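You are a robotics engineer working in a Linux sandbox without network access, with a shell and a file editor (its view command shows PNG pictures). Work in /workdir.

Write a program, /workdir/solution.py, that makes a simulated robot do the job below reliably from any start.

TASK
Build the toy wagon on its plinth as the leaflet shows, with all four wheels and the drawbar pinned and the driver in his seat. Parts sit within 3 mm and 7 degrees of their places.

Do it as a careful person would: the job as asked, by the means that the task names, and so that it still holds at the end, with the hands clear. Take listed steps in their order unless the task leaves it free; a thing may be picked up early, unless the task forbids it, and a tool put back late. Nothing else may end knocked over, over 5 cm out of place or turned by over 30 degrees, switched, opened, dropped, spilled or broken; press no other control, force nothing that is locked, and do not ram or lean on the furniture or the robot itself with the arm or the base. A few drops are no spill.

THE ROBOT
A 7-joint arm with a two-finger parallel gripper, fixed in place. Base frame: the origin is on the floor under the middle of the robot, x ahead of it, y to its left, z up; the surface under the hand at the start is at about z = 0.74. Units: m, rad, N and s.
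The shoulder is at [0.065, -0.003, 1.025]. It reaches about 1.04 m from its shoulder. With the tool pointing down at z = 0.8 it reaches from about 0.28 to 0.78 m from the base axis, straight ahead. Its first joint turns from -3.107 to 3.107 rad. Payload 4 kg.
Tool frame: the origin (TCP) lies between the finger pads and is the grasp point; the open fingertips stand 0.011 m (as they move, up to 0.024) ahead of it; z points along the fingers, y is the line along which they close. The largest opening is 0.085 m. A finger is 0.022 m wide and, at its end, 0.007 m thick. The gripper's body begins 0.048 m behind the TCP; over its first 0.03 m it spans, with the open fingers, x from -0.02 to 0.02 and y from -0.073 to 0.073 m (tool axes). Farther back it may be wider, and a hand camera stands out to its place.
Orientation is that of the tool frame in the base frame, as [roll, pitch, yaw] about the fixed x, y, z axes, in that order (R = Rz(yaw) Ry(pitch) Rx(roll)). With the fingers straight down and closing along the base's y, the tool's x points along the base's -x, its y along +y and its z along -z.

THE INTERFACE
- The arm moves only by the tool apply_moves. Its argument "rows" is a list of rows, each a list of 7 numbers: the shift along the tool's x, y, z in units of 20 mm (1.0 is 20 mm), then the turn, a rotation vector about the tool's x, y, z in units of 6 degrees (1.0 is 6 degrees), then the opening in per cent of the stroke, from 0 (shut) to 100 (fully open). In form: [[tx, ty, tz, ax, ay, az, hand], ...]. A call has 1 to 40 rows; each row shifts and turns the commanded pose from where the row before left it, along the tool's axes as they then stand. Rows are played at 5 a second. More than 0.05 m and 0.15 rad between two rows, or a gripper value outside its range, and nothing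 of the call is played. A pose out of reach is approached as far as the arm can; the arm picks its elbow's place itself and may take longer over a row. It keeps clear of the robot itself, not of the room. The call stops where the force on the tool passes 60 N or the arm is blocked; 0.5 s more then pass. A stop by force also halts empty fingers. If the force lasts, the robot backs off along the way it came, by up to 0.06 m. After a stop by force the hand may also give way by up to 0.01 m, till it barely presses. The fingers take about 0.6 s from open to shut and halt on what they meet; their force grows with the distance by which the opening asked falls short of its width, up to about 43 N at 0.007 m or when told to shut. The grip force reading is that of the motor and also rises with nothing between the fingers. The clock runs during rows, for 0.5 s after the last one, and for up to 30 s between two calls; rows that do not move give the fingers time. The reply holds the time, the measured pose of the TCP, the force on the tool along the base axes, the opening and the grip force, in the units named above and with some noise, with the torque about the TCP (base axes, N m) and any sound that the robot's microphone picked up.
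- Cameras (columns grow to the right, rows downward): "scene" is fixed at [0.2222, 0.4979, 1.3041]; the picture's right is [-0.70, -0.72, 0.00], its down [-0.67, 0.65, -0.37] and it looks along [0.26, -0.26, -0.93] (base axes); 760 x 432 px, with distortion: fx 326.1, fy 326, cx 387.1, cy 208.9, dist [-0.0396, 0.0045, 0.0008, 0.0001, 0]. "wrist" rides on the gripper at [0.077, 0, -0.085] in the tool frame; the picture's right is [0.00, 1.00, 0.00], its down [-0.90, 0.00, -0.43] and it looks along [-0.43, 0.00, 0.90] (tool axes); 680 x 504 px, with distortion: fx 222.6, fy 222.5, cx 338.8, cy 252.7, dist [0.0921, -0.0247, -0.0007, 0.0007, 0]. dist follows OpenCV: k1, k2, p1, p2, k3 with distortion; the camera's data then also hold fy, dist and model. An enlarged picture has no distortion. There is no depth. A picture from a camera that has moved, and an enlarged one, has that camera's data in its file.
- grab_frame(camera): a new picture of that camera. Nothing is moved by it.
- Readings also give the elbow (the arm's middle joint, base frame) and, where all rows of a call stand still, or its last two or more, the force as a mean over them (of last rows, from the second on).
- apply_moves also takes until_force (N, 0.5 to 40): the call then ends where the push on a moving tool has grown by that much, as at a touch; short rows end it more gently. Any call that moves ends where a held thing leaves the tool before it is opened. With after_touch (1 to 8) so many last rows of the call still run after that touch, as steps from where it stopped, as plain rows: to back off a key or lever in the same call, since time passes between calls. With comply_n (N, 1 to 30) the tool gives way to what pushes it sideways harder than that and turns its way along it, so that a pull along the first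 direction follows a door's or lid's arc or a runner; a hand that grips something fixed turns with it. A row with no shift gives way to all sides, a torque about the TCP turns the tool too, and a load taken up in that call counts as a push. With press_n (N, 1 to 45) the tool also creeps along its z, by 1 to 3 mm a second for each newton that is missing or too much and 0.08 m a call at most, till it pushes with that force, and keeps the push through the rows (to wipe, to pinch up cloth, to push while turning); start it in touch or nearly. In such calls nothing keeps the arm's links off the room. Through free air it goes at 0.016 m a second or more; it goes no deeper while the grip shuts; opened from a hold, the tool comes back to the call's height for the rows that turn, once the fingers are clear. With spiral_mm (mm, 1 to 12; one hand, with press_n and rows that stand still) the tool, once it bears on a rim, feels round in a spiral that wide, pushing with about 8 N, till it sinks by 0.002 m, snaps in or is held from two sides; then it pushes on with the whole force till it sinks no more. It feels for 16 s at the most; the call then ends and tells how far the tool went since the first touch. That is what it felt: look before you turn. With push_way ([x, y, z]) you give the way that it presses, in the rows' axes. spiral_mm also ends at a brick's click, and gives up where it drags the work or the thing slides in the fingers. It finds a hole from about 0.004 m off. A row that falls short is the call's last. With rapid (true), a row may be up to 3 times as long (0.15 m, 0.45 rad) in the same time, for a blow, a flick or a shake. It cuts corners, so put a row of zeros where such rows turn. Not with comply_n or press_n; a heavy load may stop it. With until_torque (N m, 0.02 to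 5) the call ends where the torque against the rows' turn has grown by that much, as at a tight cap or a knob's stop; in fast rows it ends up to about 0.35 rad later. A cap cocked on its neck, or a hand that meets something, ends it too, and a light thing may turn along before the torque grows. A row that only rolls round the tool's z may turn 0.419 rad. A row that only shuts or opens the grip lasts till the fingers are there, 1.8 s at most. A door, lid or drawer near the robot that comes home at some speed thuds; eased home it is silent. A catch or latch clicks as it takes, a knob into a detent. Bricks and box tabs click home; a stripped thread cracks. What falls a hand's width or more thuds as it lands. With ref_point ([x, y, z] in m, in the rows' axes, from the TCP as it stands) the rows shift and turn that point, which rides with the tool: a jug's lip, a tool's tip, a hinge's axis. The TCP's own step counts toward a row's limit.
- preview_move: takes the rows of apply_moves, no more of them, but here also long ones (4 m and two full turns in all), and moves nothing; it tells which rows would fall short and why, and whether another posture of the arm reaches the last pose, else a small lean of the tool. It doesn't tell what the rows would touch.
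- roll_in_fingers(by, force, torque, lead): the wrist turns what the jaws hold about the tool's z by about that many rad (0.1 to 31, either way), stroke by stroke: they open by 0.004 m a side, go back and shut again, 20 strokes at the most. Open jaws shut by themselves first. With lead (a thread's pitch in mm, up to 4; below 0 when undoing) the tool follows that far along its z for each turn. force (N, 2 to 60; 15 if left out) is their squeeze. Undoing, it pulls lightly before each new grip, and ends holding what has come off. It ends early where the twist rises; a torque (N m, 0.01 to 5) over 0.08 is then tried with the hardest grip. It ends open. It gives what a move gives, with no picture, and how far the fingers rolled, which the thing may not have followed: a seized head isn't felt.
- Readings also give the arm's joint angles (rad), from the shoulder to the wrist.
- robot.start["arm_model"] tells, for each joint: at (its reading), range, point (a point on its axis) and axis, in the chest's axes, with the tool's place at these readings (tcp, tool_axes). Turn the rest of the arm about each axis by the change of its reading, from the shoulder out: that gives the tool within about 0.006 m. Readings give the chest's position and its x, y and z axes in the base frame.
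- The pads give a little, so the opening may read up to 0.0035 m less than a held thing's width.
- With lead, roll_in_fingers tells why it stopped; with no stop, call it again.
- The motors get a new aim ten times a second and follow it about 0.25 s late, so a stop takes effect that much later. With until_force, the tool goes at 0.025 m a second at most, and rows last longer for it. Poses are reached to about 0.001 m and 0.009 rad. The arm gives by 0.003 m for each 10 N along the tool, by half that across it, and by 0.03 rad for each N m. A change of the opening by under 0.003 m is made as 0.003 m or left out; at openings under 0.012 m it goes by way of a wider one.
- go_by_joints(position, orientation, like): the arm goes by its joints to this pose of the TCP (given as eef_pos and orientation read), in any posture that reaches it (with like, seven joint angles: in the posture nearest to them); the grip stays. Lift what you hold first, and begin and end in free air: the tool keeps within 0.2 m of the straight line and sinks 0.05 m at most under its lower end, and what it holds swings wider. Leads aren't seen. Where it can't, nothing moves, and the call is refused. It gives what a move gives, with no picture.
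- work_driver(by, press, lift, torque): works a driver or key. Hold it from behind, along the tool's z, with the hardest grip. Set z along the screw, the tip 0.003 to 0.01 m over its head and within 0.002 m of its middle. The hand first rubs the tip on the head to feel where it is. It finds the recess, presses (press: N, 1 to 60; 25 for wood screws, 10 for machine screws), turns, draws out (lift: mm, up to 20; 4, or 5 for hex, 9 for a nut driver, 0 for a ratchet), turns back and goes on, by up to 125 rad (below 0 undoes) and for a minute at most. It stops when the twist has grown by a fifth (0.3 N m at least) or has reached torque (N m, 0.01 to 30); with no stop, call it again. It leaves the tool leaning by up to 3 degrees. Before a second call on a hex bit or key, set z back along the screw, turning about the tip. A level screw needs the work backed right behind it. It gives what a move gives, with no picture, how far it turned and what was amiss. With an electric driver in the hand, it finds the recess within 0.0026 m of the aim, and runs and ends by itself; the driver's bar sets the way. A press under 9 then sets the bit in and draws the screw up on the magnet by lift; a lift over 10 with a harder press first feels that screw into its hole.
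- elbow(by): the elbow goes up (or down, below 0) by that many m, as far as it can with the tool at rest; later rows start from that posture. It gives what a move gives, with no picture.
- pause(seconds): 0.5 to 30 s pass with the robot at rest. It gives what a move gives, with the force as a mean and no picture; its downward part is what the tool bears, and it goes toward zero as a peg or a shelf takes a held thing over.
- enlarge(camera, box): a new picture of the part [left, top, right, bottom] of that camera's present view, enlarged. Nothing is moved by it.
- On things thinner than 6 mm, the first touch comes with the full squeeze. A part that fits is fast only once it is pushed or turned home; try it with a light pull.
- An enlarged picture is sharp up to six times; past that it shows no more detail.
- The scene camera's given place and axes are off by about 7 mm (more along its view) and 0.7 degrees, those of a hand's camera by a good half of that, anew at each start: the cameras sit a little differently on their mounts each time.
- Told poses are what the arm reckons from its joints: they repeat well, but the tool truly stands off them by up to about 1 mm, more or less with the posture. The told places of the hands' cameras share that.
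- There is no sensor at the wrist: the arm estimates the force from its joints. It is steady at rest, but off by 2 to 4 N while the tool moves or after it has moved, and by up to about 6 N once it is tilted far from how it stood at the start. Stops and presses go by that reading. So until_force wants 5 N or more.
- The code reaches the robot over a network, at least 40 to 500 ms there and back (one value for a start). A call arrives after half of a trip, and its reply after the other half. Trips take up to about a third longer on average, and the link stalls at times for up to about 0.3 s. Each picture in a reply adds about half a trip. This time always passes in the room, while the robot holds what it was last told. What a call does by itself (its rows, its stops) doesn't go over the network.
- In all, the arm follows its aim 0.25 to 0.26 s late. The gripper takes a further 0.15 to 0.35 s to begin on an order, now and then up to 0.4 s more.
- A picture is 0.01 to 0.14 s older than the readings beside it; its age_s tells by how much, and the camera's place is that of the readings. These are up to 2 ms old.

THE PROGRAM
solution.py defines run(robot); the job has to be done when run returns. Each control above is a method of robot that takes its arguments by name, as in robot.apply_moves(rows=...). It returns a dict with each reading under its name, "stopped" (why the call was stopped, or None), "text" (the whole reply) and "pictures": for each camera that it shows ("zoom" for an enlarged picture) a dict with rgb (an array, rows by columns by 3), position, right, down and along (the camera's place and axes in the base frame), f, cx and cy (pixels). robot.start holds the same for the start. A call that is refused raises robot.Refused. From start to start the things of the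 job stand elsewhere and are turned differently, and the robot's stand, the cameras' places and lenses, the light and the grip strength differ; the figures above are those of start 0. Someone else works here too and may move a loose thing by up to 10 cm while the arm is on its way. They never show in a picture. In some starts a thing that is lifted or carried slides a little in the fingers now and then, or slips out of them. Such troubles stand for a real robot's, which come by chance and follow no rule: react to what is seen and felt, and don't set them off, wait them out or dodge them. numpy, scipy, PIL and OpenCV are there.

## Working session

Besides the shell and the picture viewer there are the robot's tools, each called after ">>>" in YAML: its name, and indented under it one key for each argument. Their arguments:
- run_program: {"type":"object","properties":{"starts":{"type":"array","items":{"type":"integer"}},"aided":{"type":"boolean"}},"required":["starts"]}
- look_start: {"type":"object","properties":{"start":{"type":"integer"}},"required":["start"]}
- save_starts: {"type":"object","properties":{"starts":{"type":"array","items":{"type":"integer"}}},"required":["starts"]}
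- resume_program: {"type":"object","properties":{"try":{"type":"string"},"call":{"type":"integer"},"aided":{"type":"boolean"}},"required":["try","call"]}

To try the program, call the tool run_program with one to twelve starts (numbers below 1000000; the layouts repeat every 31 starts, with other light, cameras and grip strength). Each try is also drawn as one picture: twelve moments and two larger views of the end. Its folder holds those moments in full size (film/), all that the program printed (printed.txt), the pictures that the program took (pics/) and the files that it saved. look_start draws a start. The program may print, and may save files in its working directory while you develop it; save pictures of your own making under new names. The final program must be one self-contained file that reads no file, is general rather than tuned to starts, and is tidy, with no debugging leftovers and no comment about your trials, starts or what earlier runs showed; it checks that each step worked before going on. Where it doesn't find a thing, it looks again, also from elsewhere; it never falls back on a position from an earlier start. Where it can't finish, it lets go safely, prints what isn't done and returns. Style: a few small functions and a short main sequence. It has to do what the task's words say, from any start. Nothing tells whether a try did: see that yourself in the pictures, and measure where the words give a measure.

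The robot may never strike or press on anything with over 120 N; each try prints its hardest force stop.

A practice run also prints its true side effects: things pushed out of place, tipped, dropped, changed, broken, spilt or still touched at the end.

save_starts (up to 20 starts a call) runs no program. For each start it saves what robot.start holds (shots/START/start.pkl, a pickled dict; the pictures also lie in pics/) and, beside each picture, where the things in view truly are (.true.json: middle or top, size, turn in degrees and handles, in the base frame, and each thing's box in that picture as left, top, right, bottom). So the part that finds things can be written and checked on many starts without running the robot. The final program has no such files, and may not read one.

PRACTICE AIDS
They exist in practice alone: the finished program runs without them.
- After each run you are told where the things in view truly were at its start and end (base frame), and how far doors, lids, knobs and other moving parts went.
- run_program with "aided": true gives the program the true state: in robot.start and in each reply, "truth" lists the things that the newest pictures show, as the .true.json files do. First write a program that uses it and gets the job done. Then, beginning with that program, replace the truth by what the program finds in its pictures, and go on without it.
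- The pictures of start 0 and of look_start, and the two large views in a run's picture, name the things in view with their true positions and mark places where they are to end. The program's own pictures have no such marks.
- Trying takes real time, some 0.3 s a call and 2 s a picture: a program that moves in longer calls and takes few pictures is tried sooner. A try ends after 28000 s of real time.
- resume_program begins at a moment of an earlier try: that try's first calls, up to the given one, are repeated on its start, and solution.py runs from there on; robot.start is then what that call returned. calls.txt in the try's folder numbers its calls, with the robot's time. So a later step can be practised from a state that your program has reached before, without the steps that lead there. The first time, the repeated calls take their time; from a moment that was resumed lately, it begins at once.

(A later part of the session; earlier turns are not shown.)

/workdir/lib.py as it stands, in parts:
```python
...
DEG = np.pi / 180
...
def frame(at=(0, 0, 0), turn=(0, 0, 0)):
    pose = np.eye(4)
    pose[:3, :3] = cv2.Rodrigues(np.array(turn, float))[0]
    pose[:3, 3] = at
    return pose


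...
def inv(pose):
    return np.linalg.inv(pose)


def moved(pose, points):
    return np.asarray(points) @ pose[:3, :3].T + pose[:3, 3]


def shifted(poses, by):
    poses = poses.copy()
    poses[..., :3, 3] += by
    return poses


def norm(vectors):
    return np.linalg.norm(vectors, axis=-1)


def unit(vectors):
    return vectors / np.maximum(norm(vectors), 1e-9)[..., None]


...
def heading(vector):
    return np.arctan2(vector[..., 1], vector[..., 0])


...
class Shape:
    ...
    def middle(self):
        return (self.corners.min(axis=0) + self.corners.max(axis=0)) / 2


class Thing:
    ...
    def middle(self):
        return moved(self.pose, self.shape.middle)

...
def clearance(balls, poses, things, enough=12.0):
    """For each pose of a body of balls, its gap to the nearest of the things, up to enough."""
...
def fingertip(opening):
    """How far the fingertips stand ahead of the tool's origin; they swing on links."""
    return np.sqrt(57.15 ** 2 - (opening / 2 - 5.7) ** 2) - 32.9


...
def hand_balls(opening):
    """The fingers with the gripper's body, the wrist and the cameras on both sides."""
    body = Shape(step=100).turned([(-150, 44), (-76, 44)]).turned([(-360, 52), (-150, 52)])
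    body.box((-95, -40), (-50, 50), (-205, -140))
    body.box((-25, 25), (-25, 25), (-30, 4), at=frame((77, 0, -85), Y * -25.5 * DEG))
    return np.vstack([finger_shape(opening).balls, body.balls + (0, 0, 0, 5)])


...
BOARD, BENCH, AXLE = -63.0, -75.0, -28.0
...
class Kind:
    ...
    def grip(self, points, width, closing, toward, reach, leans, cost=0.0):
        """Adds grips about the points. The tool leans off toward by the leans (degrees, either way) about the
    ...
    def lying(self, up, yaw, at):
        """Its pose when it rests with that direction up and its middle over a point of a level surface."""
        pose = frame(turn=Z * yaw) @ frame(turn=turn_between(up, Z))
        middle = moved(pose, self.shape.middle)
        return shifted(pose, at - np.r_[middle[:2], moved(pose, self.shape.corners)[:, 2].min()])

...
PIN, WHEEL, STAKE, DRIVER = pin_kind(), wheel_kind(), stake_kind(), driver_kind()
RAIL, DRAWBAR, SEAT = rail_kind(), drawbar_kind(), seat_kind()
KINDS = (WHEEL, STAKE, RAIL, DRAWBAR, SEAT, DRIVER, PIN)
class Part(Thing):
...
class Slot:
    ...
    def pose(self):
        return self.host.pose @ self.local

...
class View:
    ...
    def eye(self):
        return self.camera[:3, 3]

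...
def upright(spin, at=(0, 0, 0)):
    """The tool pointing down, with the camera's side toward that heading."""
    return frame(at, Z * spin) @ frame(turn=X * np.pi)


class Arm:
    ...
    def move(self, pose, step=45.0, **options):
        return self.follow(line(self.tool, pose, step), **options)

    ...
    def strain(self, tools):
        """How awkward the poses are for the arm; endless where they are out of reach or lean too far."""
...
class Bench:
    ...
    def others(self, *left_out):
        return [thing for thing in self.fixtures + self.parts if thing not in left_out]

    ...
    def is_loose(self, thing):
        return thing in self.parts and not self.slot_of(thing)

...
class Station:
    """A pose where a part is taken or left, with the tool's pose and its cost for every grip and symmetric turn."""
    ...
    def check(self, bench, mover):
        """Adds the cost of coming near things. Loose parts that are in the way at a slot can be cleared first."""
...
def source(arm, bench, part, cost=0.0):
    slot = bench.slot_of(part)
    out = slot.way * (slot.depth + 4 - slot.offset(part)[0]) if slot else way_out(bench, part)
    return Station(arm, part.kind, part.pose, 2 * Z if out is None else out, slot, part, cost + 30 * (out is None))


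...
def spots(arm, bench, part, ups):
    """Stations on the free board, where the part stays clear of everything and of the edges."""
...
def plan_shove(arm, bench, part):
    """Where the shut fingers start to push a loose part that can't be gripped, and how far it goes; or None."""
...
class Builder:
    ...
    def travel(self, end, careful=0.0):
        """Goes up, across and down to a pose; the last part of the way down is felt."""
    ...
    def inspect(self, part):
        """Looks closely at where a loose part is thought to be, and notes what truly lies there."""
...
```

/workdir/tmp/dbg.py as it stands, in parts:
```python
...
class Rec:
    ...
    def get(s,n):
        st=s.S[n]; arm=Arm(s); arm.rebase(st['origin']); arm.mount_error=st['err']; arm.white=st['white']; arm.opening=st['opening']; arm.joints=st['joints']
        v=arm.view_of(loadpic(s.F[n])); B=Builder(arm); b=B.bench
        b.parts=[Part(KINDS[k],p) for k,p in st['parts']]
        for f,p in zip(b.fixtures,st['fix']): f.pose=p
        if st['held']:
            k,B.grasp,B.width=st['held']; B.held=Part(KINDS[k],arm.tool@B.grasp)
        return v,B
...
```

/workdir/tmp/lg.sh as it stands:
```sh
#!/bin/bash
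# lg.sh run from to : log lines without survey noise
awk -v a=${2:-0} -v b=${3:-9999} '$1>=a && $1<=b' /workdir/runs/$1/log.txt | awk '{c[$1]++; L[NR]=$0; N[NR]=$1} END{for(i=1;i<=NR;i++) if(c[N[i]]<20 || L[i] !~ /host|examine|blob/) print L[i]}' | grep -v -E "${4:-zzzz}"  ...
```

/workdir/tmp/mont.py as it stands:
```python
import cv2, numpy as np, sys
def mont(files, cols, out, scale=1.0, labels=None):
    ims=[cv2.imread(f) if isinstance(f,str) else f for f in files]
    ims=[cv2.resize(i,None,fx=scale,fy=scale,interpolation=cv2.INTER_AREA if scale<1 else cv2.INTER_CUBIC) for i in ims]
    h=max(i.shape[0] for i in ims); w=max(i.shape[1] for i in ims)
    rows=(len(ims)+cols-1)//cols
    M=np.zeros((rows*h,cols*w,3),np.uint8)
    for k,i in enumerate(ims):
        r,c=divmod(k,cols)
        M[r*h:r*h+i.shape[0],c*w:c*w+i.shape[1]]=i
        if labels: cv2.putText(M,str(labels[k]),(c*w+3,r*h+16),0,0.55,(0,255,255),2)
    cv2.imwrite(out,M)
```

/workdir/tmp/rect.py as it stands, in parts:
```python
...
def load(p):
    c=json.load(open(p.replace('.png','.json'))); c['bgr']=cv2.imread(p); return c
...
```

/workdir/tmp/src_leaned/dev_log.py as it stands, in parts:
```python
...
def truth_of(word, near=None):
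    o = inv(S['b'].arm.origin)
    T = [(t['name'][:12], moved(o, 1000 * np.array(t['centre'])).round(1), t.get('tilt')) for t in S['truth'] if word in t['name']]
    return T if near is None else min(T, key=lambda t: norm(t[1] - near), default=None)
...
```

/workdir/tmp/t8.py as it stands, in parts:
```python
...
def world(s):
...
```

View /workdir/tmp/a.png

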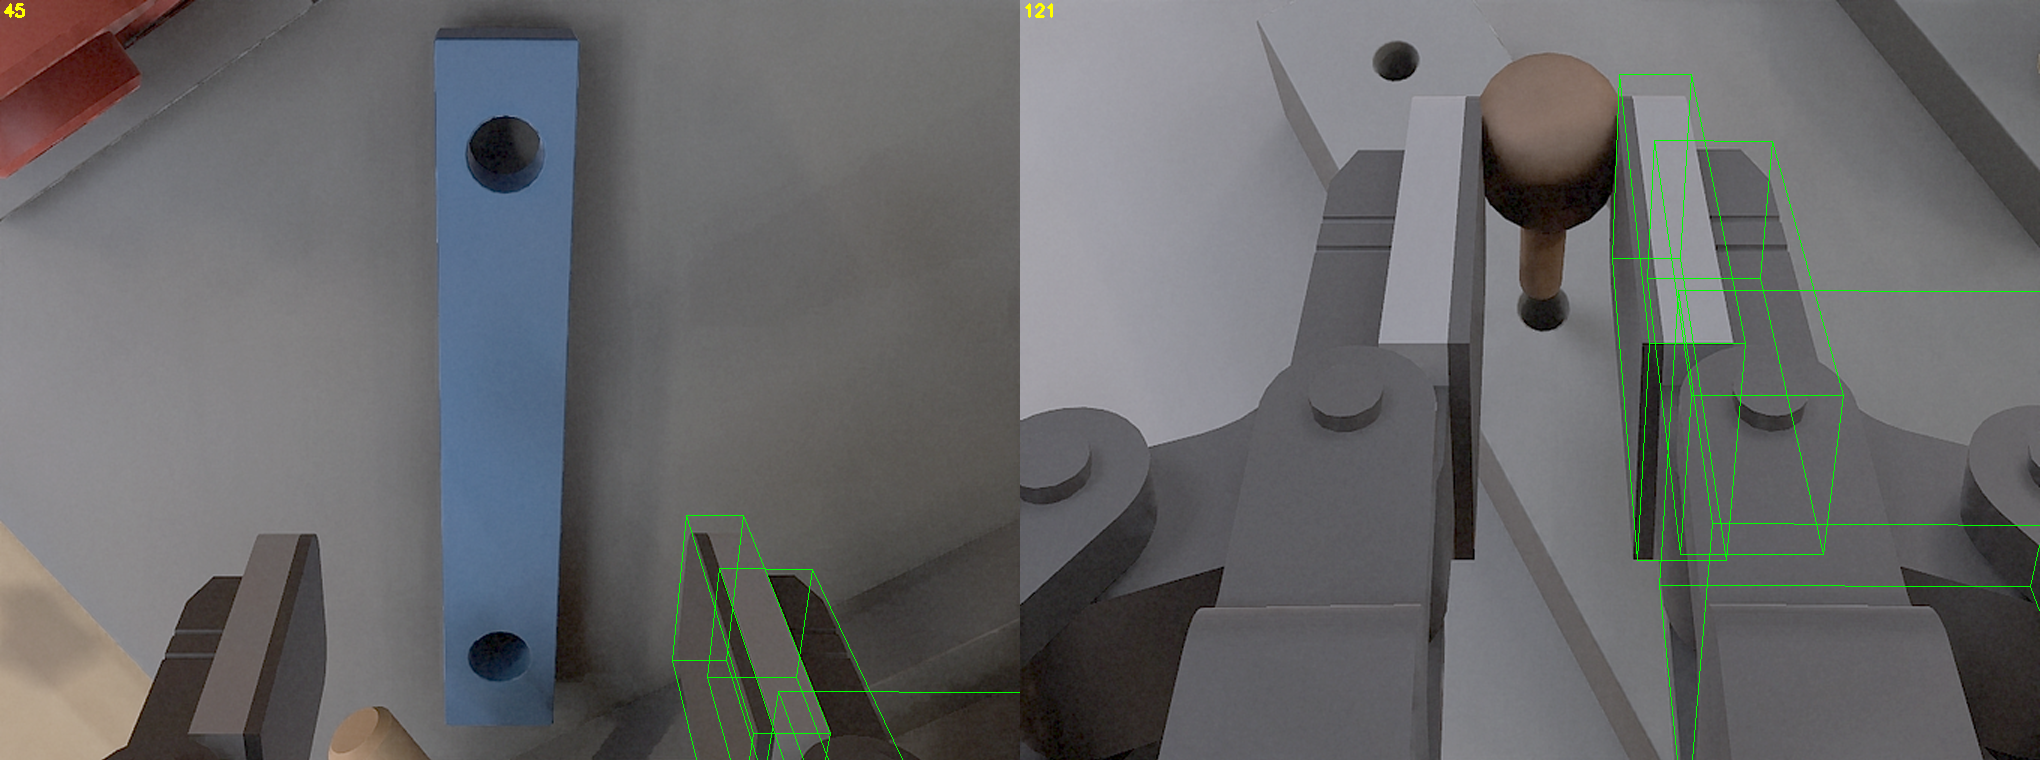

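```bash
cd /workdir/tmp && cat >> dbg.py <<'E'
def after(run,n):
    R=Rec(run); v,B=R.get(n); st=[s for s in pickle.load(open(R.dir+'/states.pkl','rb'))['states'] if s['n']==n+1][0]
    B.bench.parts=[Part(KINDS[k],p) for k,p in st['parts']]
    for f,p in zip(B.bench.fixtures,st['fix']): f.pose=p
    return B
E
cat > f2.py <<'E'
from dbg import *
for run,n in (('026_start3',423),('026_start2',441),('026_start17',507)):
    B=after(run,n)
    p=[p for p in B.bench.parts if p.kind is PIN and B.bench.is_loose(p)][0]
    st,sh=plan_shove(B.arm,B.bench,p); print(p.centre,moved(st,Z*fingertip(0)),sh,st[:3,:3].T)
    print(clearance(hand_balls(0),[shifted(st,(sh+5*unit(sh))*k/6) for k in range(7)],[p]))
E
python f2.py; sed -n 441,449p ../runs/026_start2/calls.txt | cut -c1-250; for s in 12 19 27; do grep -A1 -E "Shove" ../runs/026_start$s/log.txt | grep -v '^--' | cut -c1-120; done
```

```text
[-95.15 294.72 -56.07] [-97.15 294.72 -38.95] [10.  0.  0.] [[-0.09 -0.67 -0.74]
 [-0.98 -0.09  0.2 ]
 [-0.2   0.74 -0.64]]
[4.9  5.91 6.   6.47 7.46 7.51 8.04]
[-69.24 273.87 -56.06] [-62.17 280.94 -41.82] [-10.61 -10.61   0.  ] [[ 0.63 -0.41 -0.66]
 [-0.75 -0.53 -0.38]
 [-0.2   0.74 -0.64]]
[4.23 2.07 1.24 2.3  4.06 4.86 6.7 ]
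[ 40.06 295.06 -56.08] [ 26.2  287.06 -38.95] [21.65 12.5   0.  ] [[-0.09 -0.67 -0.74]
 [-0.98 -0.09  0.2 ]
 [-0.2   0.74 -0.64]]
[ 5.39  1.71 -0.05  1.03  1.47  2.78  4.  ]
441 1033.0 s enlarge
442 1039.5 s apply_moves
443 1041.9 s apply_moves
444 1044.1 s apply_moves
445 1045.4 s apply_moves
446 1049.8 s apply_moves
447 1050.0 s enlarge
448 1052.5 s apply_moves
449 1052.6 s enlarge
 410 Shove linchpin [-26. 390. -56.] [-45.   0.   0.] [ 0.33 -0.09 -0.94]
 418    blob linchpin [-150.9  477.7  -69.7] [ 0.99 -0.01  0.14] 0.27
 193 Shove linchpin [-225.   18.  -58.] [30.  0.  0.] [-0.33 -0.09 -0.94]
 201    blob linchpin [-174.1   25.3  -56. ] [1.   0.01 0.  ] 0.87
 471 Shove linchpin [-186. -165.  -56.] [ -0. -70.   0.] [ 0.74  0.2  -0.64]
 474       stopped: row 15: the force on the tool changed by as much 
 479 Shove linchpin [-189. -205.  -58.] [-14. -14.   0.] [ 0.54  0.54 -0.64]
 481       stopped: row 8: the force on the tool changed by as much a
 427 Shove linchpin [ -96. -274.  -56.] [10. 17.  0.] [-0.2  -0.74 -0.64]
 435    blob linchpin [ -95.9 -274.7  -56. ] [1.   0.08 0.  ] 0.71
 435 Shove linchpin [ -96. -275.  -56.] [14. 14.  0.] [-0.54 -0.54 -0.64]
 438       stopped: row 6: the force on the tool changed by as much a
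 696 Shove side rail [ -43. -360.  -58.] [-16.  58.   0.] [ 0.24 -0.24 -0.94]
 699       stopped: row 10: the force on the tool changed by as much 
```

```bash
cd /workdir; grep -n -B1 -A4 "of 46" runs/02*/log.txt | cut -c1-170 | head -50; cd tmp; cat lay.py; cat > f3.py <<'E'
from t8 import *
lib.DEBUG=False
for s in range(31):
    B=world(s); b=B.bench; out=[]
    b.parts=[p for p in b.parts if p.kind is not WHEEL]
    for p in [p for p in b.parts if p.kind is PIN]:
        if not b.is_loose(p): out.append('H'); continue
        st=source(B.arm,b,p); st.check(b,p); out.append('(%d,%d %d°%s %.0f)'%(*p.middle[:2],heading(p.pose[:3,2])/DEG,'' if abs(p.pose[2,2])<.05 else ' z%.1f'%p.pose[2,2],st.costs.min()))
    print(s,' '.join(out))
E
python f3.py
```

```text
runs/023_start17/log.txt-287- 440       stopped: row 1: the held thing left the tool; the commande
runs/023_start17/log.txt:288: 440    shut 3.9 of 46.0 [ 0.4 -0.  -0.3] [ 3.1 -0.6  0.3]
runs/023_start17/log.txt-289- 442 Setback: the fingers have missed the linchpin
runs/023_start17/log.txt-290- 450    host [0.4 0.4 0.2] -0.03 0.75
runs/023_start17/log.txt-291- 450    examine wheel [ -50. -195.  -32.] [0. 0. 0.] 0.0
runs/023_start17/log.txt-292- 450    host [ 0.4  0.3 -0.1] 0.01 0.7
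from dbg import *
class R: pass
def layout(s):
    st=pickle.load(open(f'/workdir/shots/{s}/start.pkl','rb')); T=[]
    for f in glob.glob(f'/workdir/shots/{s}/pics/*.true.json'):
        t=json.load(open(f)); t=t['things'] if isinstance(t,dict) else t
        T+=[x for x in t if not any(y['name']==x['name'] and y['centre']==x['centre'] for y in T)]
    w=1000*np.array([t['centre'] for t in T if 'wheel' in t['name']]); c=w.mean(0); yaw=[t['yaw'] for t in T if 'wheel' in t['name']][0]*DEG
    r=R(); r.start=st; arm=Arm(r); W=frame((c[0],c[1],815),Z*yaw); arm.rebase(W)
    return arm,[(t['name'],moved(inv(W),1000*np.array(t['centre'])),t['tilt'],t['yaw']-yaw/DEG) for t in T],len(w)
if __name__=='__main__':
  for s in map(int,sys.argv[1:]):
    a,T,n=layout(s); sp=lambda p:round(sum(a.links[:2])-a.posture(upright(0,p))[1])
    print(s,n,a.shoulder.round(),[sp((62,y,11)) for y in (84,-84)],sorted((sp(t[1]+18*Z),t[0][-5:]) for t in T if sp(t[1]+18*Z)<20 and 'leaf' not in t[0]))
0 (56,386 -74° 16) (-21,254 108° 0) (86,143 95° 1) (-40,-295 40° 0)
1 (-131,-27 3° 0) (-56,-292 -119° 0) (46,-269 -104° 0)
2 (-193,256 -106° 0) (-63,278 119° inf) (-217,170 13° 0) (-93,-292 50° 0) (-115,-24 -117° 2)
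3 (-106,405 -130° 0) (-90,285 103° 0) (-130,28 128° 0) (-201,-36 121° 0) (98,-293 -9° z0.1 2)
4 (-99,219 -21° 0) (96,118 -60° 1) (-177,281 42° 0) (21,-151 178° 0)
5 (-155,221 160° 0) (-135,437 93° z-0.7 0) (-143,77 -65° 0) (-209,-286 -101° 0) (9,-136 -101° 0)
6 (45,142 -103° 0) (-121,20 177° 0) (-155,122 23° 0) (-161,-263 -44° 0) (-148,-230 112° 0)
7 (12,-389 56° 14) (-114,-18 -10° 1)
8 (66,375 -88° 2) (-63,249 148° 0) (-117,-358 121° 0) (-72,-363 -21° 0)
9 (-187,22 -114° 0) (95,351 -154° 0) (-182,147 177° 0) (-125,-184 114° 0) (-224,4 82° 1)
10 (-5,402 43° 0) (85,391 -84° 3) (-200,289 59° 0) (-59,-341 -124° 0) (-185,-294 -13° 0)
11 (81,356 -32° 0) (-47,391 -135° 0) (-215,-89 -49° 0) (-224,-129 -178° z-0.4 0)
12 (-18,387 33° 48) (-140,-20 26° 0) (-40,-283 -88° 0) (-215,0 95° 0)
13 (-204,344 26° 0) (-211,40 -173° 0) (32,426 -87° 0) (-222,-1 -173° z-0.7 0)
14 (-171,46 171° 0) (-210,165 -165° 0) (93,245 -160° 0) (3,-277 -63° 0) (-230,-116 0° z1.0 0)
15 (-114,386 -70° 0) (34,410 96° 2) (-226,-5 0° z1.0 0)
16 (59,227 -170° inf) (-76,-372 -96° 0) (-192,-162 41° 0)
17 (-87,249 13° 0) (92,380 130° inf) (40,429 -103° 1) (-190,-36 -59° 0)
18 (-158,355 -143° 0) (-188,286 169° 0) (9,-318 71° 0) (-174,-213 22° 0)
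19 (-112,186 -85° 0) (-218,20 113° z0.1 1) (-170,352 -18° 0) (-182,-162 61° inf) (-54,-417 -28° 0)
20 (19,394 3° 0) (-165,326 -155° 0) (68,-134 -147° 0)
21 (-202,401 40° 0) (39,119 -117° 0) (-144,424 -12° 0) (-137,-7 -95° 8) (-234,-301 0° z1.0 0)
22 (-208,33 -60° 0) (-133,51 -63° 0) (-80,414 100° 0) (-81,-143 -89° 0) (49,-134 11° 0)
23 (-226,269 78° 0) (-140,161 -149° 0) (-58,419 81° z0.1 0) (-119,-376 132° 0) (-200,-309 123° 0)
24 (92,126 -17° 0) (51,342 -49° 0) (92,405 16° 0) (-1,-233 121° 0) (0,-346 24° 0)
25 (-182,116 -11° 0) (41,385 -92° 0) (-192,339 -106° 0) (22,-159 -171° 8) (-66,-404 167° 0)
26 (-76,262 69° 0) (-163,42 -144° 0) (-167,257 -108° 0) (95,-259 -59° 0) (-217,-112 -93° 0)
27 (-18,402 7° 1) (-204,19 133° 0) (-198,340 -46° 0) (-95,-271 -95° inf)
28 (-6,121 119° 0) (60,-373 64° 1) (-14,-366 96° 0)
29 (-89,306 -90° 8) (-156,417 47° 0) (-90,114 88° 0) (-77,-132 -38° 0)
30 (3,405 56° 0) (1,135 153° 0) (-117,441 112° z-0.4 0) (-197,50 50° 0) (-186,-36 -160° 0)
```

```bash
cd /workdir/tmp; cat > tr.py <<'E'
from dbg import *
# tr.py run word [minmove] : true track of things
run,word=sys.argv[1:3]; mv=float(sys.argv[3]) if len(sys.argv)>3 else 4
d=pickle.load(open(f'/workdir/runs/{run}/states.pkl','rb'))
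T={int(l.split()[0]):float(l.split()[1]) for l in open(f'/workdir/runs/{run}/calls.txt') if l[0].isdigit()}
seen=[]
for st in d['states']:
    if np.allclose(st['origin'],np.eye(4)): continue
    for t in st['truth'] or []:
        if word in t['name']:
            c=moved(inv(st['origin']),1000*np.array(t['centre']))
            if c[2]<-45 and not any(norm(c-q)<mv for q in seen):
                seen.append(c); print(st['n'],T.get(st['n']),c.round(),round(t['tilt']),round(t['yaw']-heading(st['origin'][:3,0])/DEG),end=' | ')
print()
E
python tr.py 026_start24 linch 3; cd ..; tmp/lg.sh 026_start24 85 260 'host|examine|track|loose|hand|slid|twisted' | cut -c1-150 | head -70
```

```text
13 32.9 [ 86. 125. -55.] 90 73 | 13 32.9 [ 43. 341. -55.] 90 41 | 13 32.9 [ 84. 409. -55.] 90 107 | 13 32.9 [  -7. -235.  -55.] 90 -149 | 13 32.9 [  -3. -344.  -55.] 90 115 | 104 247.8 [-158. -390.  -55.] 78 116 | 181 439.8 [-161. -391.  -48.] 98 -55 | 182 441.6 [-159. -395.  -49.] 99 -36 | 183 443.2 [-156. -395.  -55.] 90 123 | 183 443.2 [-170. -376.  -57.] 81 -37 | 258 633.2 [-217. -298.  -57.] 81 47 | 259 634.6 [-1025.  -308.  -791.] 139 135 | 260 637.0 [-1039.  -308.  -807.] 87 94 | 358 878.0 [-158. -391.  -45.] 90 -59 | 369 906.8 [ -37. -315.  -55.] 90 30 | 370 908.2 [   5. -290.  -55.] 90 29 | 438 1051.3 [-176. -361.  -55.] 90 119 | 505 1206.5 [-159. -388.  -55.] 90 -61 | 514 1226.3 [-168. -374.  -55.] 90 119 | 
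 88 STEP 4 linchpin
 88 route 27.4 [([4, -255, -56], 10, [-129, -304, -53]), ([-129, -304, -61], 0, [63, 78, -48])]
 92 blob linchpin [-8.1 -234. -56. ] [1. 0.06 -0. ] 0.94
 92 STEP 4 linchpin
 92 route 27.4 [([4, -254, -56], 10, [-129, -304, -53]), ([-129, -304, -61], 0, [63, 78, -48])]
 98 shut 14 of 14 [0.5 0.3 -0.4] [2.1 -0.2 -2. ]
 102 Setback: the arm finds no way there (it found no way there; nothing moved)
 119 STEP 4 linchpin
 119 route 27.2 [([-175, -408, -63], 4, [-128, -304, -53]), ([-128, -304, -61], 0, [62, 78, -48])]
 123 blob linchpin [-159.5 -390.3 -56. ] [1. -0.01 0. ] 0.97
 123 STEP 4 linchpin
 123 route 29.2 [([-180, -401, -56], 8, [-128, -304, -53]), ([-128, -304, -61], 0, [62, 78, -48])]
 129 shut 13.6 of 14 [-0.3 0.1 -0.6] [1.2 -1.2 -1.4]
 133 Setback: the arm finds no way there (it found no way there; nothing moved)
 147 Setback: the arm finds no way there (it found no way there; nothing moved)
 163 STEP 4 linchpin
 163 route 35.6 [([29, 362, -56], 12, [-140, -378, -56]), ([-140, -378, -56], 6, [-129, -305, -52]), ([-129, -305, -60], 0, [62, 78, -48])]
 167 blob linchpin [42.1 339.6 -55.9] [1. -0.03 0. ] 0.89
 167 blob linchpin [83.4 408.4 -56. ] [1. 0.03 -0. ] 0.4
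 167 blob linchpin [83.4 408.4 -56. ] [1. 0.07 -0. ] 0.4
 167 STEP 4 linchpin
 167 route 36.3 [([65, 406, -56], 16, [-140, -378, -56]), ([-140, -378, -56], 6, [-129, -305, -52]), ([-129, -305, -60], 0, [62, 78, -48])]
 171 blob linchpin [83.1 408.2 -56. ] [1. -0.04 0. ] 0.94
 171 STEP 4 linchpin
 171 route 36.3 [([61, 401, -56], 16, [-140, -378, -56]), ([-140, -378, -56], 6, [-129, -305, -52]), ([-129, -305, -60], 0, [62, 78, -48])]
 177 shut 13.6 of 14 [0.4 0.6 0.8] [0.9 1.5 -0.2]
 184 STEP 4 linchpin
 184 route 28.6 [([-141, -379, -53], 6, [-129, -305, -52]), ([-129, -305, -60], 0, [62, 78, -48])]
 188 blob seat [-29.7 -411.1 -47. ] [0.55 0.08 0.83] 0.02
 188 blob linchpin [-157. -394.2 -55.9] [1. 0.1 -0. ] 0.9
 188 blob linchpin [-170.7 -375.8 -57.5] [0.99 -0.04 0.15] 0.9
 188 STEP 4 linchpin
 188 route 27.8 [([-183, -395, -61], 5, [-129, -305, -52]), ([-129, -305, -60], 0, [62, 78, -48])]
 194 shut 14 of 14 [-0.1 0.3 -0.4] [1.8 -3.3 -1. ]
 203 pushed [7.3 0.3 0.2] of 26 [1.7 1.3 -1.7]
 207 STEP 4 linchpin
 207 route 14.2 [([-128, -305, -58], 0, [62, 78, -48])]
 213 shut 14 of 14 [-0.4 0.4 -1. ] [0.5 -0.2 -2.6]
 237 STEP 5 linchpin
 237 route 27.2 [([-138, -382, -56], 6, [-128, -305, -51]), ([-128, -305, -59], 0, [63, -78, -48])]
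 239 blob linchpin [8.2 -338.2 -55.8] [1. 0. 0.] 0.84
 239 Setback: things have moved at the linchpin
 251 STEP 5 linchpin
 251 route 27.3 [([-142, -381, -55], 7, [-128, -305, -52]), ([-128, -305, -60], 0, [63, -77, -48])]
 255 blob linchpin [-157. -394.2 -55.9] [1. 0.04 -0. ] 0.96
 255 STEP 5 linchpin
 255 route 27.2 [([-138, -382, -56], 7, [-128, -305, -52]), ([-128, -305, -60], 0, [63, -77, -48])]
 255 Shove linchpin [-157. -394. -56.] [-5. 19. 0.] [0. -0. -1.]
```

```bash
cd /workdir
cat > src/dev_x.py <<'E'
RESUME = ('026_start3', 388)
def EXPERIMENT(B):
    arm, bench = B.arm, B.bench
    for a, s, depth in ((-30, 0, 2), (-30, 0, 2), (-30, 0, 1.2), (0, 30, 2), (0, -30, 1.2), (20, 24, 2), (0, -30, 3)):
        p = [p for p in bench.parts if p.kind is PIN and bench.is_loose(p)][0]
        ax = unit(p.pose[:3, 2] * (1, 1, 0)); side = np.cross(Z, ax); top = moved(p.pose, Z * 38.5) + 7 * Z
        d = a * ax + s * side; opts = []
        for spin in ([heading(side) + np.pi * k for k in (0, 1)] if s else np.radians(range(0, 360, 15))):
            t = upright(spin, top + Z * fingertip(0) - side * s / 4)
            opts.append((arm.strain(t) - clearance(hand_balls(0), [shifted(t, d * k / 5) for k in range(6)], bench.others(p)).min(), t))
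        c, t = min(opts, key=lambda o: o[0])
        arm.asked = 0
        B.travel(shifted(t, 8 * Z), careful=25); b4 = truth_of('linch', p.middle)
        free = arm.move(shifted(t, -5 * Z), 1.0, until_force=6); z = (arm.tool - t)[:3, 3].round(1); f0 = arm.force.round(1)
        t0 = shifted(t, Z * (z[2] - depth))
        arm.move(t0, 1); f1 = arm.force.round(1)
        arm.move(shifted(t0, d), 2.5); f2 = arm.force.round(1); mid = truth_of('linch', p.middle)
        arm.move(shifted(arm.tool, 10 * Z), 2)
        print('X', a, s, round(float(c), 1), free, z, f0, f1, f2, b4[1:], mid[1:], truth_of('linch', p.middle)[1:])
        p.pose = shifted(p.pose, a * ax + s * side / 2); B.inspect(p)
E
./build.sh src/dev_log.py src/dev_x.py; cat build.sh
```

```text
#!/bin/bash
# build.sh [dev files...]
cd /workdir
python3 - "$@" <<'P'
import glob,sys
body='\n\n'.join(open(f).read() for f in sorted(glob.glob('src/[0-9]*.py')))
open('lib.py','w').write(body)
open('solution.py','w').write('\n\n'.join([body]+[open(f).read() for f in sys.argv[1:]]))
P
python3 -c "import solution"
```

>>> resume_program:
  try: "026_start3"
  call: 388
  aided: true

```text
start 3: the program ran to its end; ended at 977 s after 41 calls; force stops 0; side effects: none; picture: runs/027_start3/film.png
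truly, at the start (base frame, m): wooden linchpin middle [0.271, 0.577, 0.759], turned -2.0 degrees; wooden linchpin middle [0.358, 0.492, 0.759], turned -129.0 degrees; wooden linchpin middle [0.484, 0.265, 0.759], turned -104.0 degrees; wooden linchpin middle [0.469, 0.17, 0.759], turned -111.0 degrees; wooden linchpin middle [0.863, 0.152, 0.757], turned 119.0 degrees; wagon wheel middle [0.449, 0.448, 0.783], turned 38.0 degrees; wagon wheel middle [0.519, 0.504, 0.783], turned 38.0 degrees; wagon wheel middle [0.69, 0.142, 0.783], turned 38.0 degrees; wagon wheel middle [0.761, 0.198, 0.783], turned 38.0 degrees; turned stake middle [0.365, 0.573, 0.789], turned -52.0 degrees; turned stake middle [0.4, 0.601, 0.789], turned -52.0 degrees; turned stake middle [0.392, 0.538, 0.789], turned -52.0 degrees; turned stake middle [0.428, 0.565, 0.789], turned -52.0 degrees; side rail middle [0.625, -0.024, 0.757], turned 45.0 degrees; side rail middle [0.833, 0.06, 0.757], turned 109.0 degrees; drawbar middle [0.579, 0.436, 0.757], turned -32.0 degrees
truly, at the end (base frame, m): wooden linchpin middle [0.505, 0.343, 0.79], turned 72.0 degrees; wooden linchpin middle [0.347, 0.48, 0.759], turned -129.0 degrees; wooden linchpin middle [0.601, 0.421, 0.79], turned -85.0 degrees; wagon wheel middle [0.517, 0.329, 0.787], turned 39.0 degrees; wagon wheel middle [0.612, 0.408, 0.787], turned 39.0 degrees; turned stake middle [0.353, 0.564, 0.789], turned -51.0 degrees; turned stake middle [0.388, 0.592, 0.789], turned -51.0 degrees; turned stake middle [0.381, 0.529, 0.789], turned -51.0 degrees; turned stake middle [0.416, 0.557, 0.789], turned -51.0 degrees; side rail middle [0.624, -0.028, 0.757], turned 46.0 degrees; side rail middle [0.83, 0.059, 0.757], turned 110.0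 degrees; drawbar middle [0.504, 0.242, 0.792], turned -51.0 degrees; wagon seat middle [0.784, -0.027, 0.773], turned 131.0 degrees; toy driver middle [0.619, 0.12, 0.778], turned -108.0 degrees; grey jig board middle [0.556, 0.284, 0.765], turned -51.0 degrees; wagon chassis middle [0.603, 0.322, 0.795], turned -51.0 degrees
395:X -30 0 -5.4 False [ 1.   0.1 -0.3] [ 0.  -2.1  2.2] [ 0.5 -2.1  3.5] [-1.  -0.8  1.3] (array([-94.8, 285.3, -55.6]), 90) (array([-95.3, 283.2, -57.6]), 82) (array([-95.3, 283.2, -57.6]), 82) | 405:X -30 0 -5.7 False [ 0.9 -0.1 -1.1] [-0.6 -0.6  2.9] [-0.1 -0.1  5.1] [ 1.5  0.7 -0.1] (array([-95.3, 283.2, -57.6]), 82) (array([-95.3, 283.2, -57.6]), 82) (array([-95.3, 283.2, -57.6]), 82) | 415:X -30 0 -5.7 False [ 0.4  1.  -1.1] [ 0.3 -1.4  1.4] [ 0.7 -0.1  2.4] [-0.2  0.4  0.4] (array([-95.3, 283.2, -57.6]), 82) (array([-95.3, 283.2, -57.6]), 82) (array([-95.3, 283.2, -57.6]), 82) | 425:X 0 30 12.4 True [ 1.1 -0.3 -1. ] [ 0.2 -1.3  6.6] [ 0.2 -1.9  9.6] [16.6  2.7  4.8] (array([-95.3, 283.2, -57.6]), 82) (array([-108.7,  282.3,  -55.6]), 90) (array([-110.9,  282.7,  -55.6]), 90) | 429:CRASH Traceback (most recent call last):
  File "solution.py", line 1804, in run
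    if RESUME: (EXPERIMENT or build)(restore(Spy(), *RESUME))
               ~~~~~~~~~~~~~~~~~~~~~^^^^^^^^^^^^^^^^^^^^^^^^^
  File "solution.py", line 1818, in EXPERIMENT
    p = [p for p in bench.parts if p.kind is PIN and bench.is_loose(p)][0]
        ~~~~~~~~~~~~~~~~~~~~~~~~~~~~~~~~~~~~~~~~~~~~~~~~~~~~~~~~~~~~~~~^^^
IndexError: list index out of range
 | 41 calls 99s cpu 6s
```

```bash
cd /workdir; tmp/lg.sh 026_start12 283 296 'host|examine'; tmp/lg.sh 026_start30 105 118 'host|examine';  tmp/lg.sh 026_start17 317 330 'host|examine'; tmp/lg.sh 026_start19 167 178 'host|examine'; grep -h -A3 -E "shut .* of (14|5)\.0" runs/026*/log.txt | grep -E "loose" | awk '{$1="";print}' | tr -d '[]()' | awk '{ if ($2>1.5||$2<-1.5||$4>1.5||$4<-1.5||$6>6||$6<-6) print }' | head -30; grep -h -E "shut .* of 5\.0" runs/02*/log.txt
```

```text
 283 STEP 7 linchpin
 283 route 34.8 [([-49, -261, -56], 14, [-192, 220, -56]), ([-192, 220, -56], 9, [-130, 305, -52]), ([-130, 305, -60], 0, [-62, -79, -48])]
 287 blob linchpin [-48.1 -285.2 -55.9] [1. -0.05 -0. ] 0.95
 287 STEP 7 linchpin
 287 route 34.8 [([-49, -262, -56], 14, [-192, 220, -56]), ([-192, 220, -56], 9, [-130, 305, -52]), ([-130, 305, -60], 0, [-62, -79, -48])]
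 289 track linchpin [-48.1 -285.3 -55.8] 0.99
 293 shut 0 of 14 [-0.1 0.2 0.5] [0.1 -0.2 0.1]
 295 Setback: the fingers have missed the linchpin
 105 STEP 4 linchpin
 105 route 29.3 [([17, 125, -56], 11, [-130, 306, -52]), ([-130, 306, -60], 0, [62, 77, -48])]
 109 blob linchpin [-3.4 135.7 -56. ] [1. -0.06 -0. ] 0.94
 109 STEP 4 linchpin
 109 route 29.3 [([17, 125, -56], 11, [-130, 306, -52]), ([-130, 306, -60], 0, [62, 77, -48])]
 111 track linchpin [-4. 136.1 -55.8] 1
 115 shut 0 of 14 [-0.4 0.1 -0.7] [-0.8 -0.9 2.2]
 117 Setback: the fingers have missed the linchpin
 317 STEP 7 linchpin
 317 route 38.8 [([41, 452, -56], 13, [-182, 200, -56]), ([-182, 200, -56], 9, [-127, 346, -53]), ([-127, 346, -61], 0, [-61, -79, -48])]
 321 track linchpin [87.9 379.9 -55.9] 0.97
 321 blob linchpin [36. 427.1 -56. ] [1. -0.02 -0. ] 0.89
 321 STEP 7 linchpin
 321 route 38.7 [([41, 449, -56], 13, [-182, 200, -56]), ([-182, 200, -56], 9, [-127, 346, -53]), ([-127, 346, -61], 0, [-61, -79, -48])]
 323 track linchpin [87.9 379.6 -55.8] 1
 323 track linchpin [36. 426.9 -55.8] 0.94
 327 shut 0 of 14 [-0.5 0.4 -0.5] [2.2 1. 1.8]
 329 Setback: the fingers have missed the linchpin
 168 slid [-0. -0.3 0.5] 0.94
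 168 twisted [0. 0.8 0. ] sunk 0.4 [0.7 -2.6 3.8] ('wooden linch', array([61.6, 78.6, -25.7]), 2)
 172 STEP 5 linchpin
 172 route 31.8 [([-217, -4, -61], 3, [-126, -306, -52]), ([-126, -306, -60], 0, [61, -77, -48])]
 174 track linchpin [-225. 18.2 -57.4] 0.93
 176 touched [0.2 -0.2 -42.2] [0.44 -1.13 -1.3 ]
 177 Setback: the fingers meet something on their way to the linchpin
 loose  1.1 -0. -1.7 -0.5 -0.8 0.  0.92 0.92
 loose  0.4 -0. -1.8  1. -1.3 0.  0.92 0.9
 loose  0.2 0.1 -2.   0.2 -1.5 -0.1 0.84 0.79
 loose -1.6 -0. 2.4  0.2 3.5 -0.1 0.68 0.6
 loose -0.6 -0.1 1.8  0.3 1.7 -0.5 0.63 0.55
 loose  0.8 -0.5 -1.6 -0.6 -1. -0.  0.72 0.76
 loose  0.9 0.3 -2.1  0.1 -1.2 -0.3 0.94 0.94
 loose  1.7 -0.4 -1.3 -0.6 -1.3 0.4 0.93 0.95
 loose  1.3 -0.4 -2.1 -0.4 -0.9 0.5 0.88 0.93
 loose  1.2 0.3 -1.8  0.5 -2.4 -0.2 0.86 0.85
 loose  2.1 0. -1.7  0.2 -1.1 0.1 0.85 0.83
 loose  0.6 0.2 -1.8  0.6 -1. -0.3 0.94 0.87
 loose  1. 0.3 -1.6  0.3 -0.7 -0.6 0.94 0.93
 loose  1.8 0.2 -3.1  0. -1.2 -0.4 0.89 0.88
 loose  1.8 0.2 -1.5 -1.3 -1.6 -0.3 0.91 0.9
 loose  1.1 0.1 -2.   0.4 -0.5 -0.4 0.87 0.83
 loose  1.1 -0. -1.8 -0.3 -0.4 0.2 0.92 0.93
 loose  1. 0.2 -2.7 -0. -1.4 -0.1 0.94 0.85
 loose  1.3 -0. -2.4  0.7 -1.6 0.1 0.95 0.91
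 loose  1.1 0.1 -1.8  0.6 -1.2 -0.1 0.85 0.87
 loose  1. -0.1 -1.9 -0.1 0.1 0.3 0.73 0.72
 loose  1.1 -0.2 -1.7 -0.2 -0.6 0.3 0.92 0.94
 loose  1.6 0.1 -1.7  0.4 -1.2 -0.  0.93 0.96
 loose  0.6 0.1 -1.9  0. -1.1 -0.1 0.94 0.94
 loose  0.8 0. -1.8  0.4 -1.3 -0.1 0.9 0.92
 loose  0.6 -0.3 -1.7  0.5 -1.5 0.3 0.93 0.91
 loose  1.1 0.3 -1.6 -0. -0.9 -0.4 0.94 0.97
 304    shut 4.8 of 5.0 [-0.7 -0.3 -0.3] [-1.7  0.3 -1.6]
 454    shut 5.0 of 5.0 [0.5 0.2 0.5] [-1.1  0.6  0.4]
 396    shut 4.7 of 5.0 [0.4 0.6 0. ] [-1.9 -0.1  0.9]
 303    shut 4.9 of 5.0 [0.3 0.  0. ] [ 0.3  1.8 -0.6]
 400    shut 4.9 of 5.0 [ 0.4 -0.4 -0.4] [-0.2  1.6  1. ]
 355    shut 4.8 of 5.0 [ 0.3 -0.1 -0.8] [ 1.3 -1.1  1.3]
 259    shut 4.8 of 5.0 [-0.4  0.1 -1.3] [0.7 0.6 2.7]
 449    shut 4.8 of 5.0 [ 0.1  0.2 -1.2] [0.1 3.2 2.5]
```

```bash
cd /workdir/tmp; cat > tn.py <<'E'
from dbg import *
# tn.py run word x y n0 n1 : truth of the thing nearest to x,y per call
run,word=sys.argv[1:3]; x,y,a,b=map(float,sys.argv[3:7]); last=np.array([x,y,-55])
for st in pickle.load(open(f'/workdir/runs/{run}/states.pkl','rb'))['states']:
    if a<=st['n']<=b:
        T=[(moved(inv(st['origin']),1000*np.array(t['centre'])),t) for t in st['truth'] or [] if word in t['name']]
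        if T:
            last,t=min(T,key=lambda t:norm(t[0]-last)); print(st['n'],st['call'][:3],last.round(1),t['tilt'],'o%.0f'%st['opening'],end=' | ')
print()
E
python tn.py 026_start12 linch -48 -285 288 297; python tn.py 026_start30 linch -4 136 110 119;  python tn.py 026_start17 linch 36 427 322 331; python tn.py 026_start12 linch -26 390 409 418;python tn.py 026_start24 linch -157 -394 254 260; python tn.py 026_start19 linch -225 18 192 200
```

```text
288 app [ -47.4 -285.6  -55.7] 90 o85 | 289 enl [ -47.4 -285.6  -55.7] 90 o45 | 290 app [ -47.4 -285.6  -55.7] 90 o45 | 291 app [ -34.4 -365.9  -57.7] 81 o23 | 292 app [ -34.4 -365.9  -57.7] 81 o23 | 293 app [ -34.4 -365.9  -57.7] 81 o23 | 294 app [ -34.4 -365.9  -57.7] 81 o0 | 295 app [ -34.4 -365.9  -57.7] 81 o23 | 296 app [ -34.4 -365.9  -57.7] 81 o23 | 297 enl [ -34.4 -365.9  -57.7] 81 o85 | 
110 app [ -4.1 136.5 -56.3] 90 o85 | 111 enl [ -4.1 136.5 -56.3] 90 o45 | 112 app [ -4.1 136.5 -56.3] 90 o45 | 113 app [-64.2 151.4 -58.3] 81 o23 | 114 app [-64.2 151.4 -58.3] 81 o23 | 115 app [-64.2 151.4 -58.3] 81 o23 | 116 app [-64.2 151.4 -58.3] 81 o0 | 117 app [-64.2 151.4 -58.3] 81 o23 | 118 app [-64.2 151.4 -58.3] 81 o23 | 119 enl [-64.2 151.4 -58.3] 81 o85 | 
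322 app [ 36.5 427.4 -55.5] 90 o85 | 323 enl [ 36.5 427.4 -55.5] 90 o45 | 324 app [ 36.5 427.4 -55.5] 90 o45 | 325 app [ 87.8 379.8 -55.5] 90 o23 | 326 app [ 87.8 379.8 -55.5] 90 o23 | 327 app [ 87.8 379.8 -55.5] 90 o23 | 328 app [ 87.8 379.8 -55.5] 90 o0 | 329 app [ 87.8 379.8 -55.5] 90 o23 | 330 app [ 87.8 379.8 -55.5] 90 o23 | 331 enl [ 87.8 379.8 -55.5] 90 o85 | 
409 app [-25.3 389.7 -55.7] 90 o85 | 410 enl [-25.3 389.7 -55.7] 90 o85 | 411 app [-25.3 389.7 -55.7] 90 o85 | 412 app [-25.3 389.7 -55.7] 90 o0 | 413 app [-146.3  465.9  -69.7] 81 o0 | 414 app [-150.4  469.   -69.7] 81 o0 | 415 app [-150.4  469.   -69.7] 81 o0 | 416 enl [-150.4  469.   -69.7] 81 o85 | 417 app [-150.4  469.   -69.7] 81 o85 | 418 enl [-150.4  469.   -69.7] 81 o85 | 
254 app [-156.1 -394.6  -55.3] 90 o85 | 255 enl [-156.1 -394.6  -55.3] 90 o85 | 256 app [-156.1 -394.6  -55.3] 90 o85 | 257 app [-156.1 -394.6  -55.3] 90 o0 | 258 app [-216.7 -297.8  -57.3] 81 o0 | 259 app [  -2.6 -343.1  -55.3] 90 o0 | 260 app [  -2.6 -343.1  -55.3] 90 o0 | 
192 app [-225.5   17.8  -57.7] 82 o85 | 193 enl [-225.5   17.8  -57.7] 82 o85 | 194 app [-225.5   17.8  -57.7] 82 o85 | 195 app [-225.5   17.8  -57.7] 82 o0 | 196 app [-173.9   24.8  -55.7] 90 o0 | 197 app [-173.9   24.8  -55.7] 90 o0 | 198 app [-173.9   24.8  -55.7] 90 o0 | 199 enl [-173.9   24.8  -55.7] 90 o85 | 200 app [-173.9   24.8  -55.7] 90 o85 | 
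```

```bash
cd /workdir/tmp; nproc; cat > mc.py <<'E'
from t8 import *
import multiprocessing as mp
lib.DEBUG=False
mode=sys.argv[1]
if mode!='a':
    lib.PLAY=float(sys.argv[2])
    PIN.grip([(0,0,14)],5,Y,-X,4.5,(8,),4); PIN.grip([(0,0,14),(0,0,1)],5,Y,-X,3,(0,8,20,32,45),5); PIN.grip([(0,0,38.5)],14,Y,-X,3.5,(0,8,20,32,45),3); PIN.grip([(0,0,49)],14,Y,-X,3.5,(0,8),3)
    PIN.same=np.array([frame(turn=Z*a*DEG) for a in (0,8,-8,15,-15,22,-22)])
B=world(1); b=B.bench
b.parts=[p for p in b.parts if p.kind is STAKE]+[Part(WHEEL,s.pose) for s in b.places[:4]]+[Part(SEAT,b.holders[-1].pose)]
def cost(p):
    st=Station(B.arm,PIN,p.pose,2*Z,None,p); st.check(b,p); return st.costs.min()
def one(seed):
    r=np.random.default_rng(seed)
    while True:
        x,y,a,tip=r.uniform(-210,95),r.uniform(-420,420),r.uniform(0,360),r.random()<.5
        p=Part(PIN,PIN.lying(PIN.ups[3 if tip else 0],a*DEG,np.array([x,y,BOARD])))
        if abs(y)>105 and clearance(p.shape.balls,p.pose,b.others())[0]>0.3: break
    c=cost(p); roll=0
    if not np.isfinite(c):
        roll=99; p=Part(PIN,PIN.lying(X,a*DEG,np.array([x,y,BOARD]))); side=np.cross(Z,p.pose[:3,2]); ok={1:True,-1:True}
        for d in range(4,60,4):
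            for sg in (1,-1):
                q=Part(PIN,shifted(p.pose,side*d*sg)); ok[sg]&=clearance(q.shape.balls,q.pose,b.others())[0]>0
                if ok[sg] and cost(q)<12: roll=min(roll,d)
            if roll<99: break
    return x,y,heading(p.pose[:3,2])/DEG,tip,c,roll
with mp.Pool() as P: Rr=np.array(P.map(one,range(600)))
print(mode,'inf',np.mean(~np.isfinite(Rr[:,4])).round(3),'unsolved',np.mean(Rr[:,5]==99).round(3)); print(Rr[Rr[:,5]==99][:,:3].round().astype(int).tolist())
E
export OMP_NUM_THREADS=1 OPENBLAS_NUM_THREADS=1; time python mc.py a; time python mc.py b 5
```

```text
2
a inf 0.098 unsolved 0.018
[[45, 340, -78], [30, 385, 129], [-103, 317, 92], [66, 358, -51], [90, 355, 117], [-93, 327, 83], [79, 408, -57], [23, 385, -68], [-4, 193, -84], [-89, 320, -72], [90, 400, -82]]
b inf 0.012 unsolved 0.0
[]
real	0m9.239s
user	0m16.726s
sys	0m0.377s

real	0m11.151s
user	0m20.320s
sys	0m0.957s
```

```bash
cd /workdir/tmp; python - <<'E'
s=open('mc.py').read()
s=s.replace("    PIN.same=","    if 's' in mode: PIN.same=").replace("b.others())[0]>0.3: break","b.others())[0]>0.3 and ('w' not in mode or clearance(p.shape.balls,p.pose,b.others())[0]<5): break")
s=s.replace("    PIN.grip([(0,0,14)]","    if 'n' not in mode: PIN.grip([(0,0,14)]")
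s+='''
for run,n in (('026_start3',388),('026_start3',423),('026_start2',425),('026_start2',441),('026_start17',471),('026_start17',507),('026_start12',410),('026_start19',471),('026_start27',427)):
    B=after(run,n); b=B.bench
    print([round(cost(p),1) for p in b.parts if p.kind is PIN and b.is_loose(p)],end=' ')
print()
'''
open('mc.py','w').write(s.replace('round(cost(p),1)','round(float(cost(p)),1)'))
E
export OMP_NUM_THREADS=1 OPENBLAS_NUM_THREADS=1; python mc.py n 5; python mc.py b 5; python mc.py w 5; python mc.py ws 5; python mc.py w 4
```

```text
n inf 0.09 unsolved 0.013
[[45, 340, -78], [30, 385, 129], [66, 358, -51], [90, 355, 117], [79, 408, -57], [23, 385, -68], [-4, 193, -84], [90, 400, -82]]
[3.1] [inf] [8.2] [inf] [inf] [inf] [9.3] [inf] [8.9] 
b inf 0.017 unsolved 0.0
[]
[0.1] [0.0] [0.1] [0.0] [inf] [inf] [2.7] [0.0] [0.8] 
w inf 0.09 unsolved 0.0
[]
[0.1] [0.0] [0.1] [0.0] [inf] [inf] [2.7] [0.0] [0.8] 
ws inf 0.075 unsolved 0.0
[]
[0.1] [0.0] [0.1] [0.0] [inf] [inf] [0.2] [0.0] [0.8] 
w inf 0.082 unsolved 0.0
[]
[0.0] [0.0] [0.1] [0.0] [inf] [inf] [2.7] [0.0] [0.7] 
```

```bash
cd /workdir/tmp; tmp=1; ./lg.sh 026_start27 690 712 'host|examine'; cat > mc2.py <<'E'
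from t8 import *
import multiprocessing as mp
lib.DEBUG=False
lib.PLAY=float(sys.argv[1])
if len(sys.argv)>2:
    RAIL.grip([(66,0,0)],20,Y,-Z,4,(0,),6)
    DRAWBAR.grip([(-30,0,0),(-64,0,0),(15,0,0)],16,Y,-Z,3.5,(0,),5)
B=world(1); b=B.bench
def cost(p):
    st=source(B.arm,b,p); st.check(b,p); return st.costs.min()
def one(a):
    k,seed=a; kind=KINDS[k]; r=np.random.default_rng(seed); i=[s.kind for s in b.places].index(kind)
    b.parts=[Part(s.kind,s.pose) for s in b.places[:i]]+[Part(h.kind,h.pose) for h in b.holders if h.kind is STAKE and kind is DRAWBAR]
    while True:
        x,y,a=r.uniform(-210,95),r.uniform(-420,420),r.uniform(0,360)
        p=Part(kind,kind.lying(kind.ups[r.integers(kind.steady)],a*DEG,np.array([x,y,BOARD])))
        if abs(y)>105 and clearance(p.shape.balls,p.pose,b.others())[0]>0.3: break
    return x,y,a,cost(p)
for kind in (RAIL,DRAWBAR,SEAT,DRIVER):
    with mp.Pool() as P: Rr=np.array(P.map(one,[(KINDS.index(kind),s) for s in range(500)]))
    bad=~np.isfinite(Rr[:,3]); print(kind.name,bad.mean().round(3),(Rr[:,3]>16).mean().round(3),Rr[bad][:8,:3].round().astype(int).tolist())
E
export OMP_NUM_THREADS=1 OPENBLAS_NUM_THREADS=1; python mc2.py 9; python mc2.py 6 x
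```

```text
 692 STEP 15 side rail
 692 route 28.7 [([-38, -359, -58], 14, [38, -28, 49])]
 696 blob side rail [-43.1 -360.4 -57.8] [-0. 0. 1.] 0.93
 696 STEP 15 side rail
 696 route 30.2 [([-43, -360, -58], 21, [38, -28, 49])]
 696 Shove side rail [-43. -360. -58.] [-16. 58. 0.] [0.24 -0.24 -0.94]
 699 stopped: row 10: force
 704 blob side rail [-47.8 -353.1 -57.9] [-0. 0. 1.] 0.96
 704 STEP 15 side rail
 704 route 25.2 [([-48, -353, -58], 5, [38, -28, 49])]
 706 track side rail [-48. -352.5 -57.6] 1
 710 shut 20.1 of 20 [0.2 0.6 0.7] [0.7 2.3 1.5]
side rail 0.03 0.048 [[82, 273, 122], [73, 376, 312], [-20, 376, 185], [30, 385, 309], [91, 337, 119], [76, 377, 124], [-103, 317, 272], [57, 396, 293]]
drawbar 0.036 0.052 [[82, 273, 122], [44, 311, 79], [73, 376, 312], [-20, 376, 185], [30, 385, 309], [-34, 261, 173], [-85, 328, 90], [76, 377, 124]]
seat 0.086 0.1 [[54, 298, 292], [2, 119, 46], [26, 255, 7], [-163, 209, 145], [-73, -246, 190], [67, 245, 191], [73, 376, 312], [-77, 137, 20]]
driver 0.068 0.076 [[36, 259, 186], [16, -164, 7], [44, 311, 79], [-96, 228, 242], [72, 162, 26], [88, 162, 47], [-174, 289, 288], [-43, -157, 181]]
side rail 0.026 0.044 [[82, 273, 122], [73, 376, 312], [30, 385, 309], [91, 337, 119], [76, 377, 124], [57, 396, 293], [52, 395, 306], [90, 355, 297]]
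drawbar 0.026 0.042 [[82, 273, 122], [73, 376, 312], [30, 385, 309], [76, 377, 124], [57, 396, 293], [66, 358, 129], [52, 395, 306], [90, 355, 297]]
seat 0.092 0.106 [[54, 298, 292], [2, 119, 46], [26, 255, 7], [-5, 107, 302], [-163, 209, 145], [-73, -246, 190], [67, 245, 191], [73, 376, 312]]
driver 0.06 0.068 [[16, -164, 7], [44, 311, 79], [72, 162, 26], [88, 162, 47], [-43, -157, 181], [-93, -224, 323], [-167, 256, 268], [-160, -327, 324]]
```

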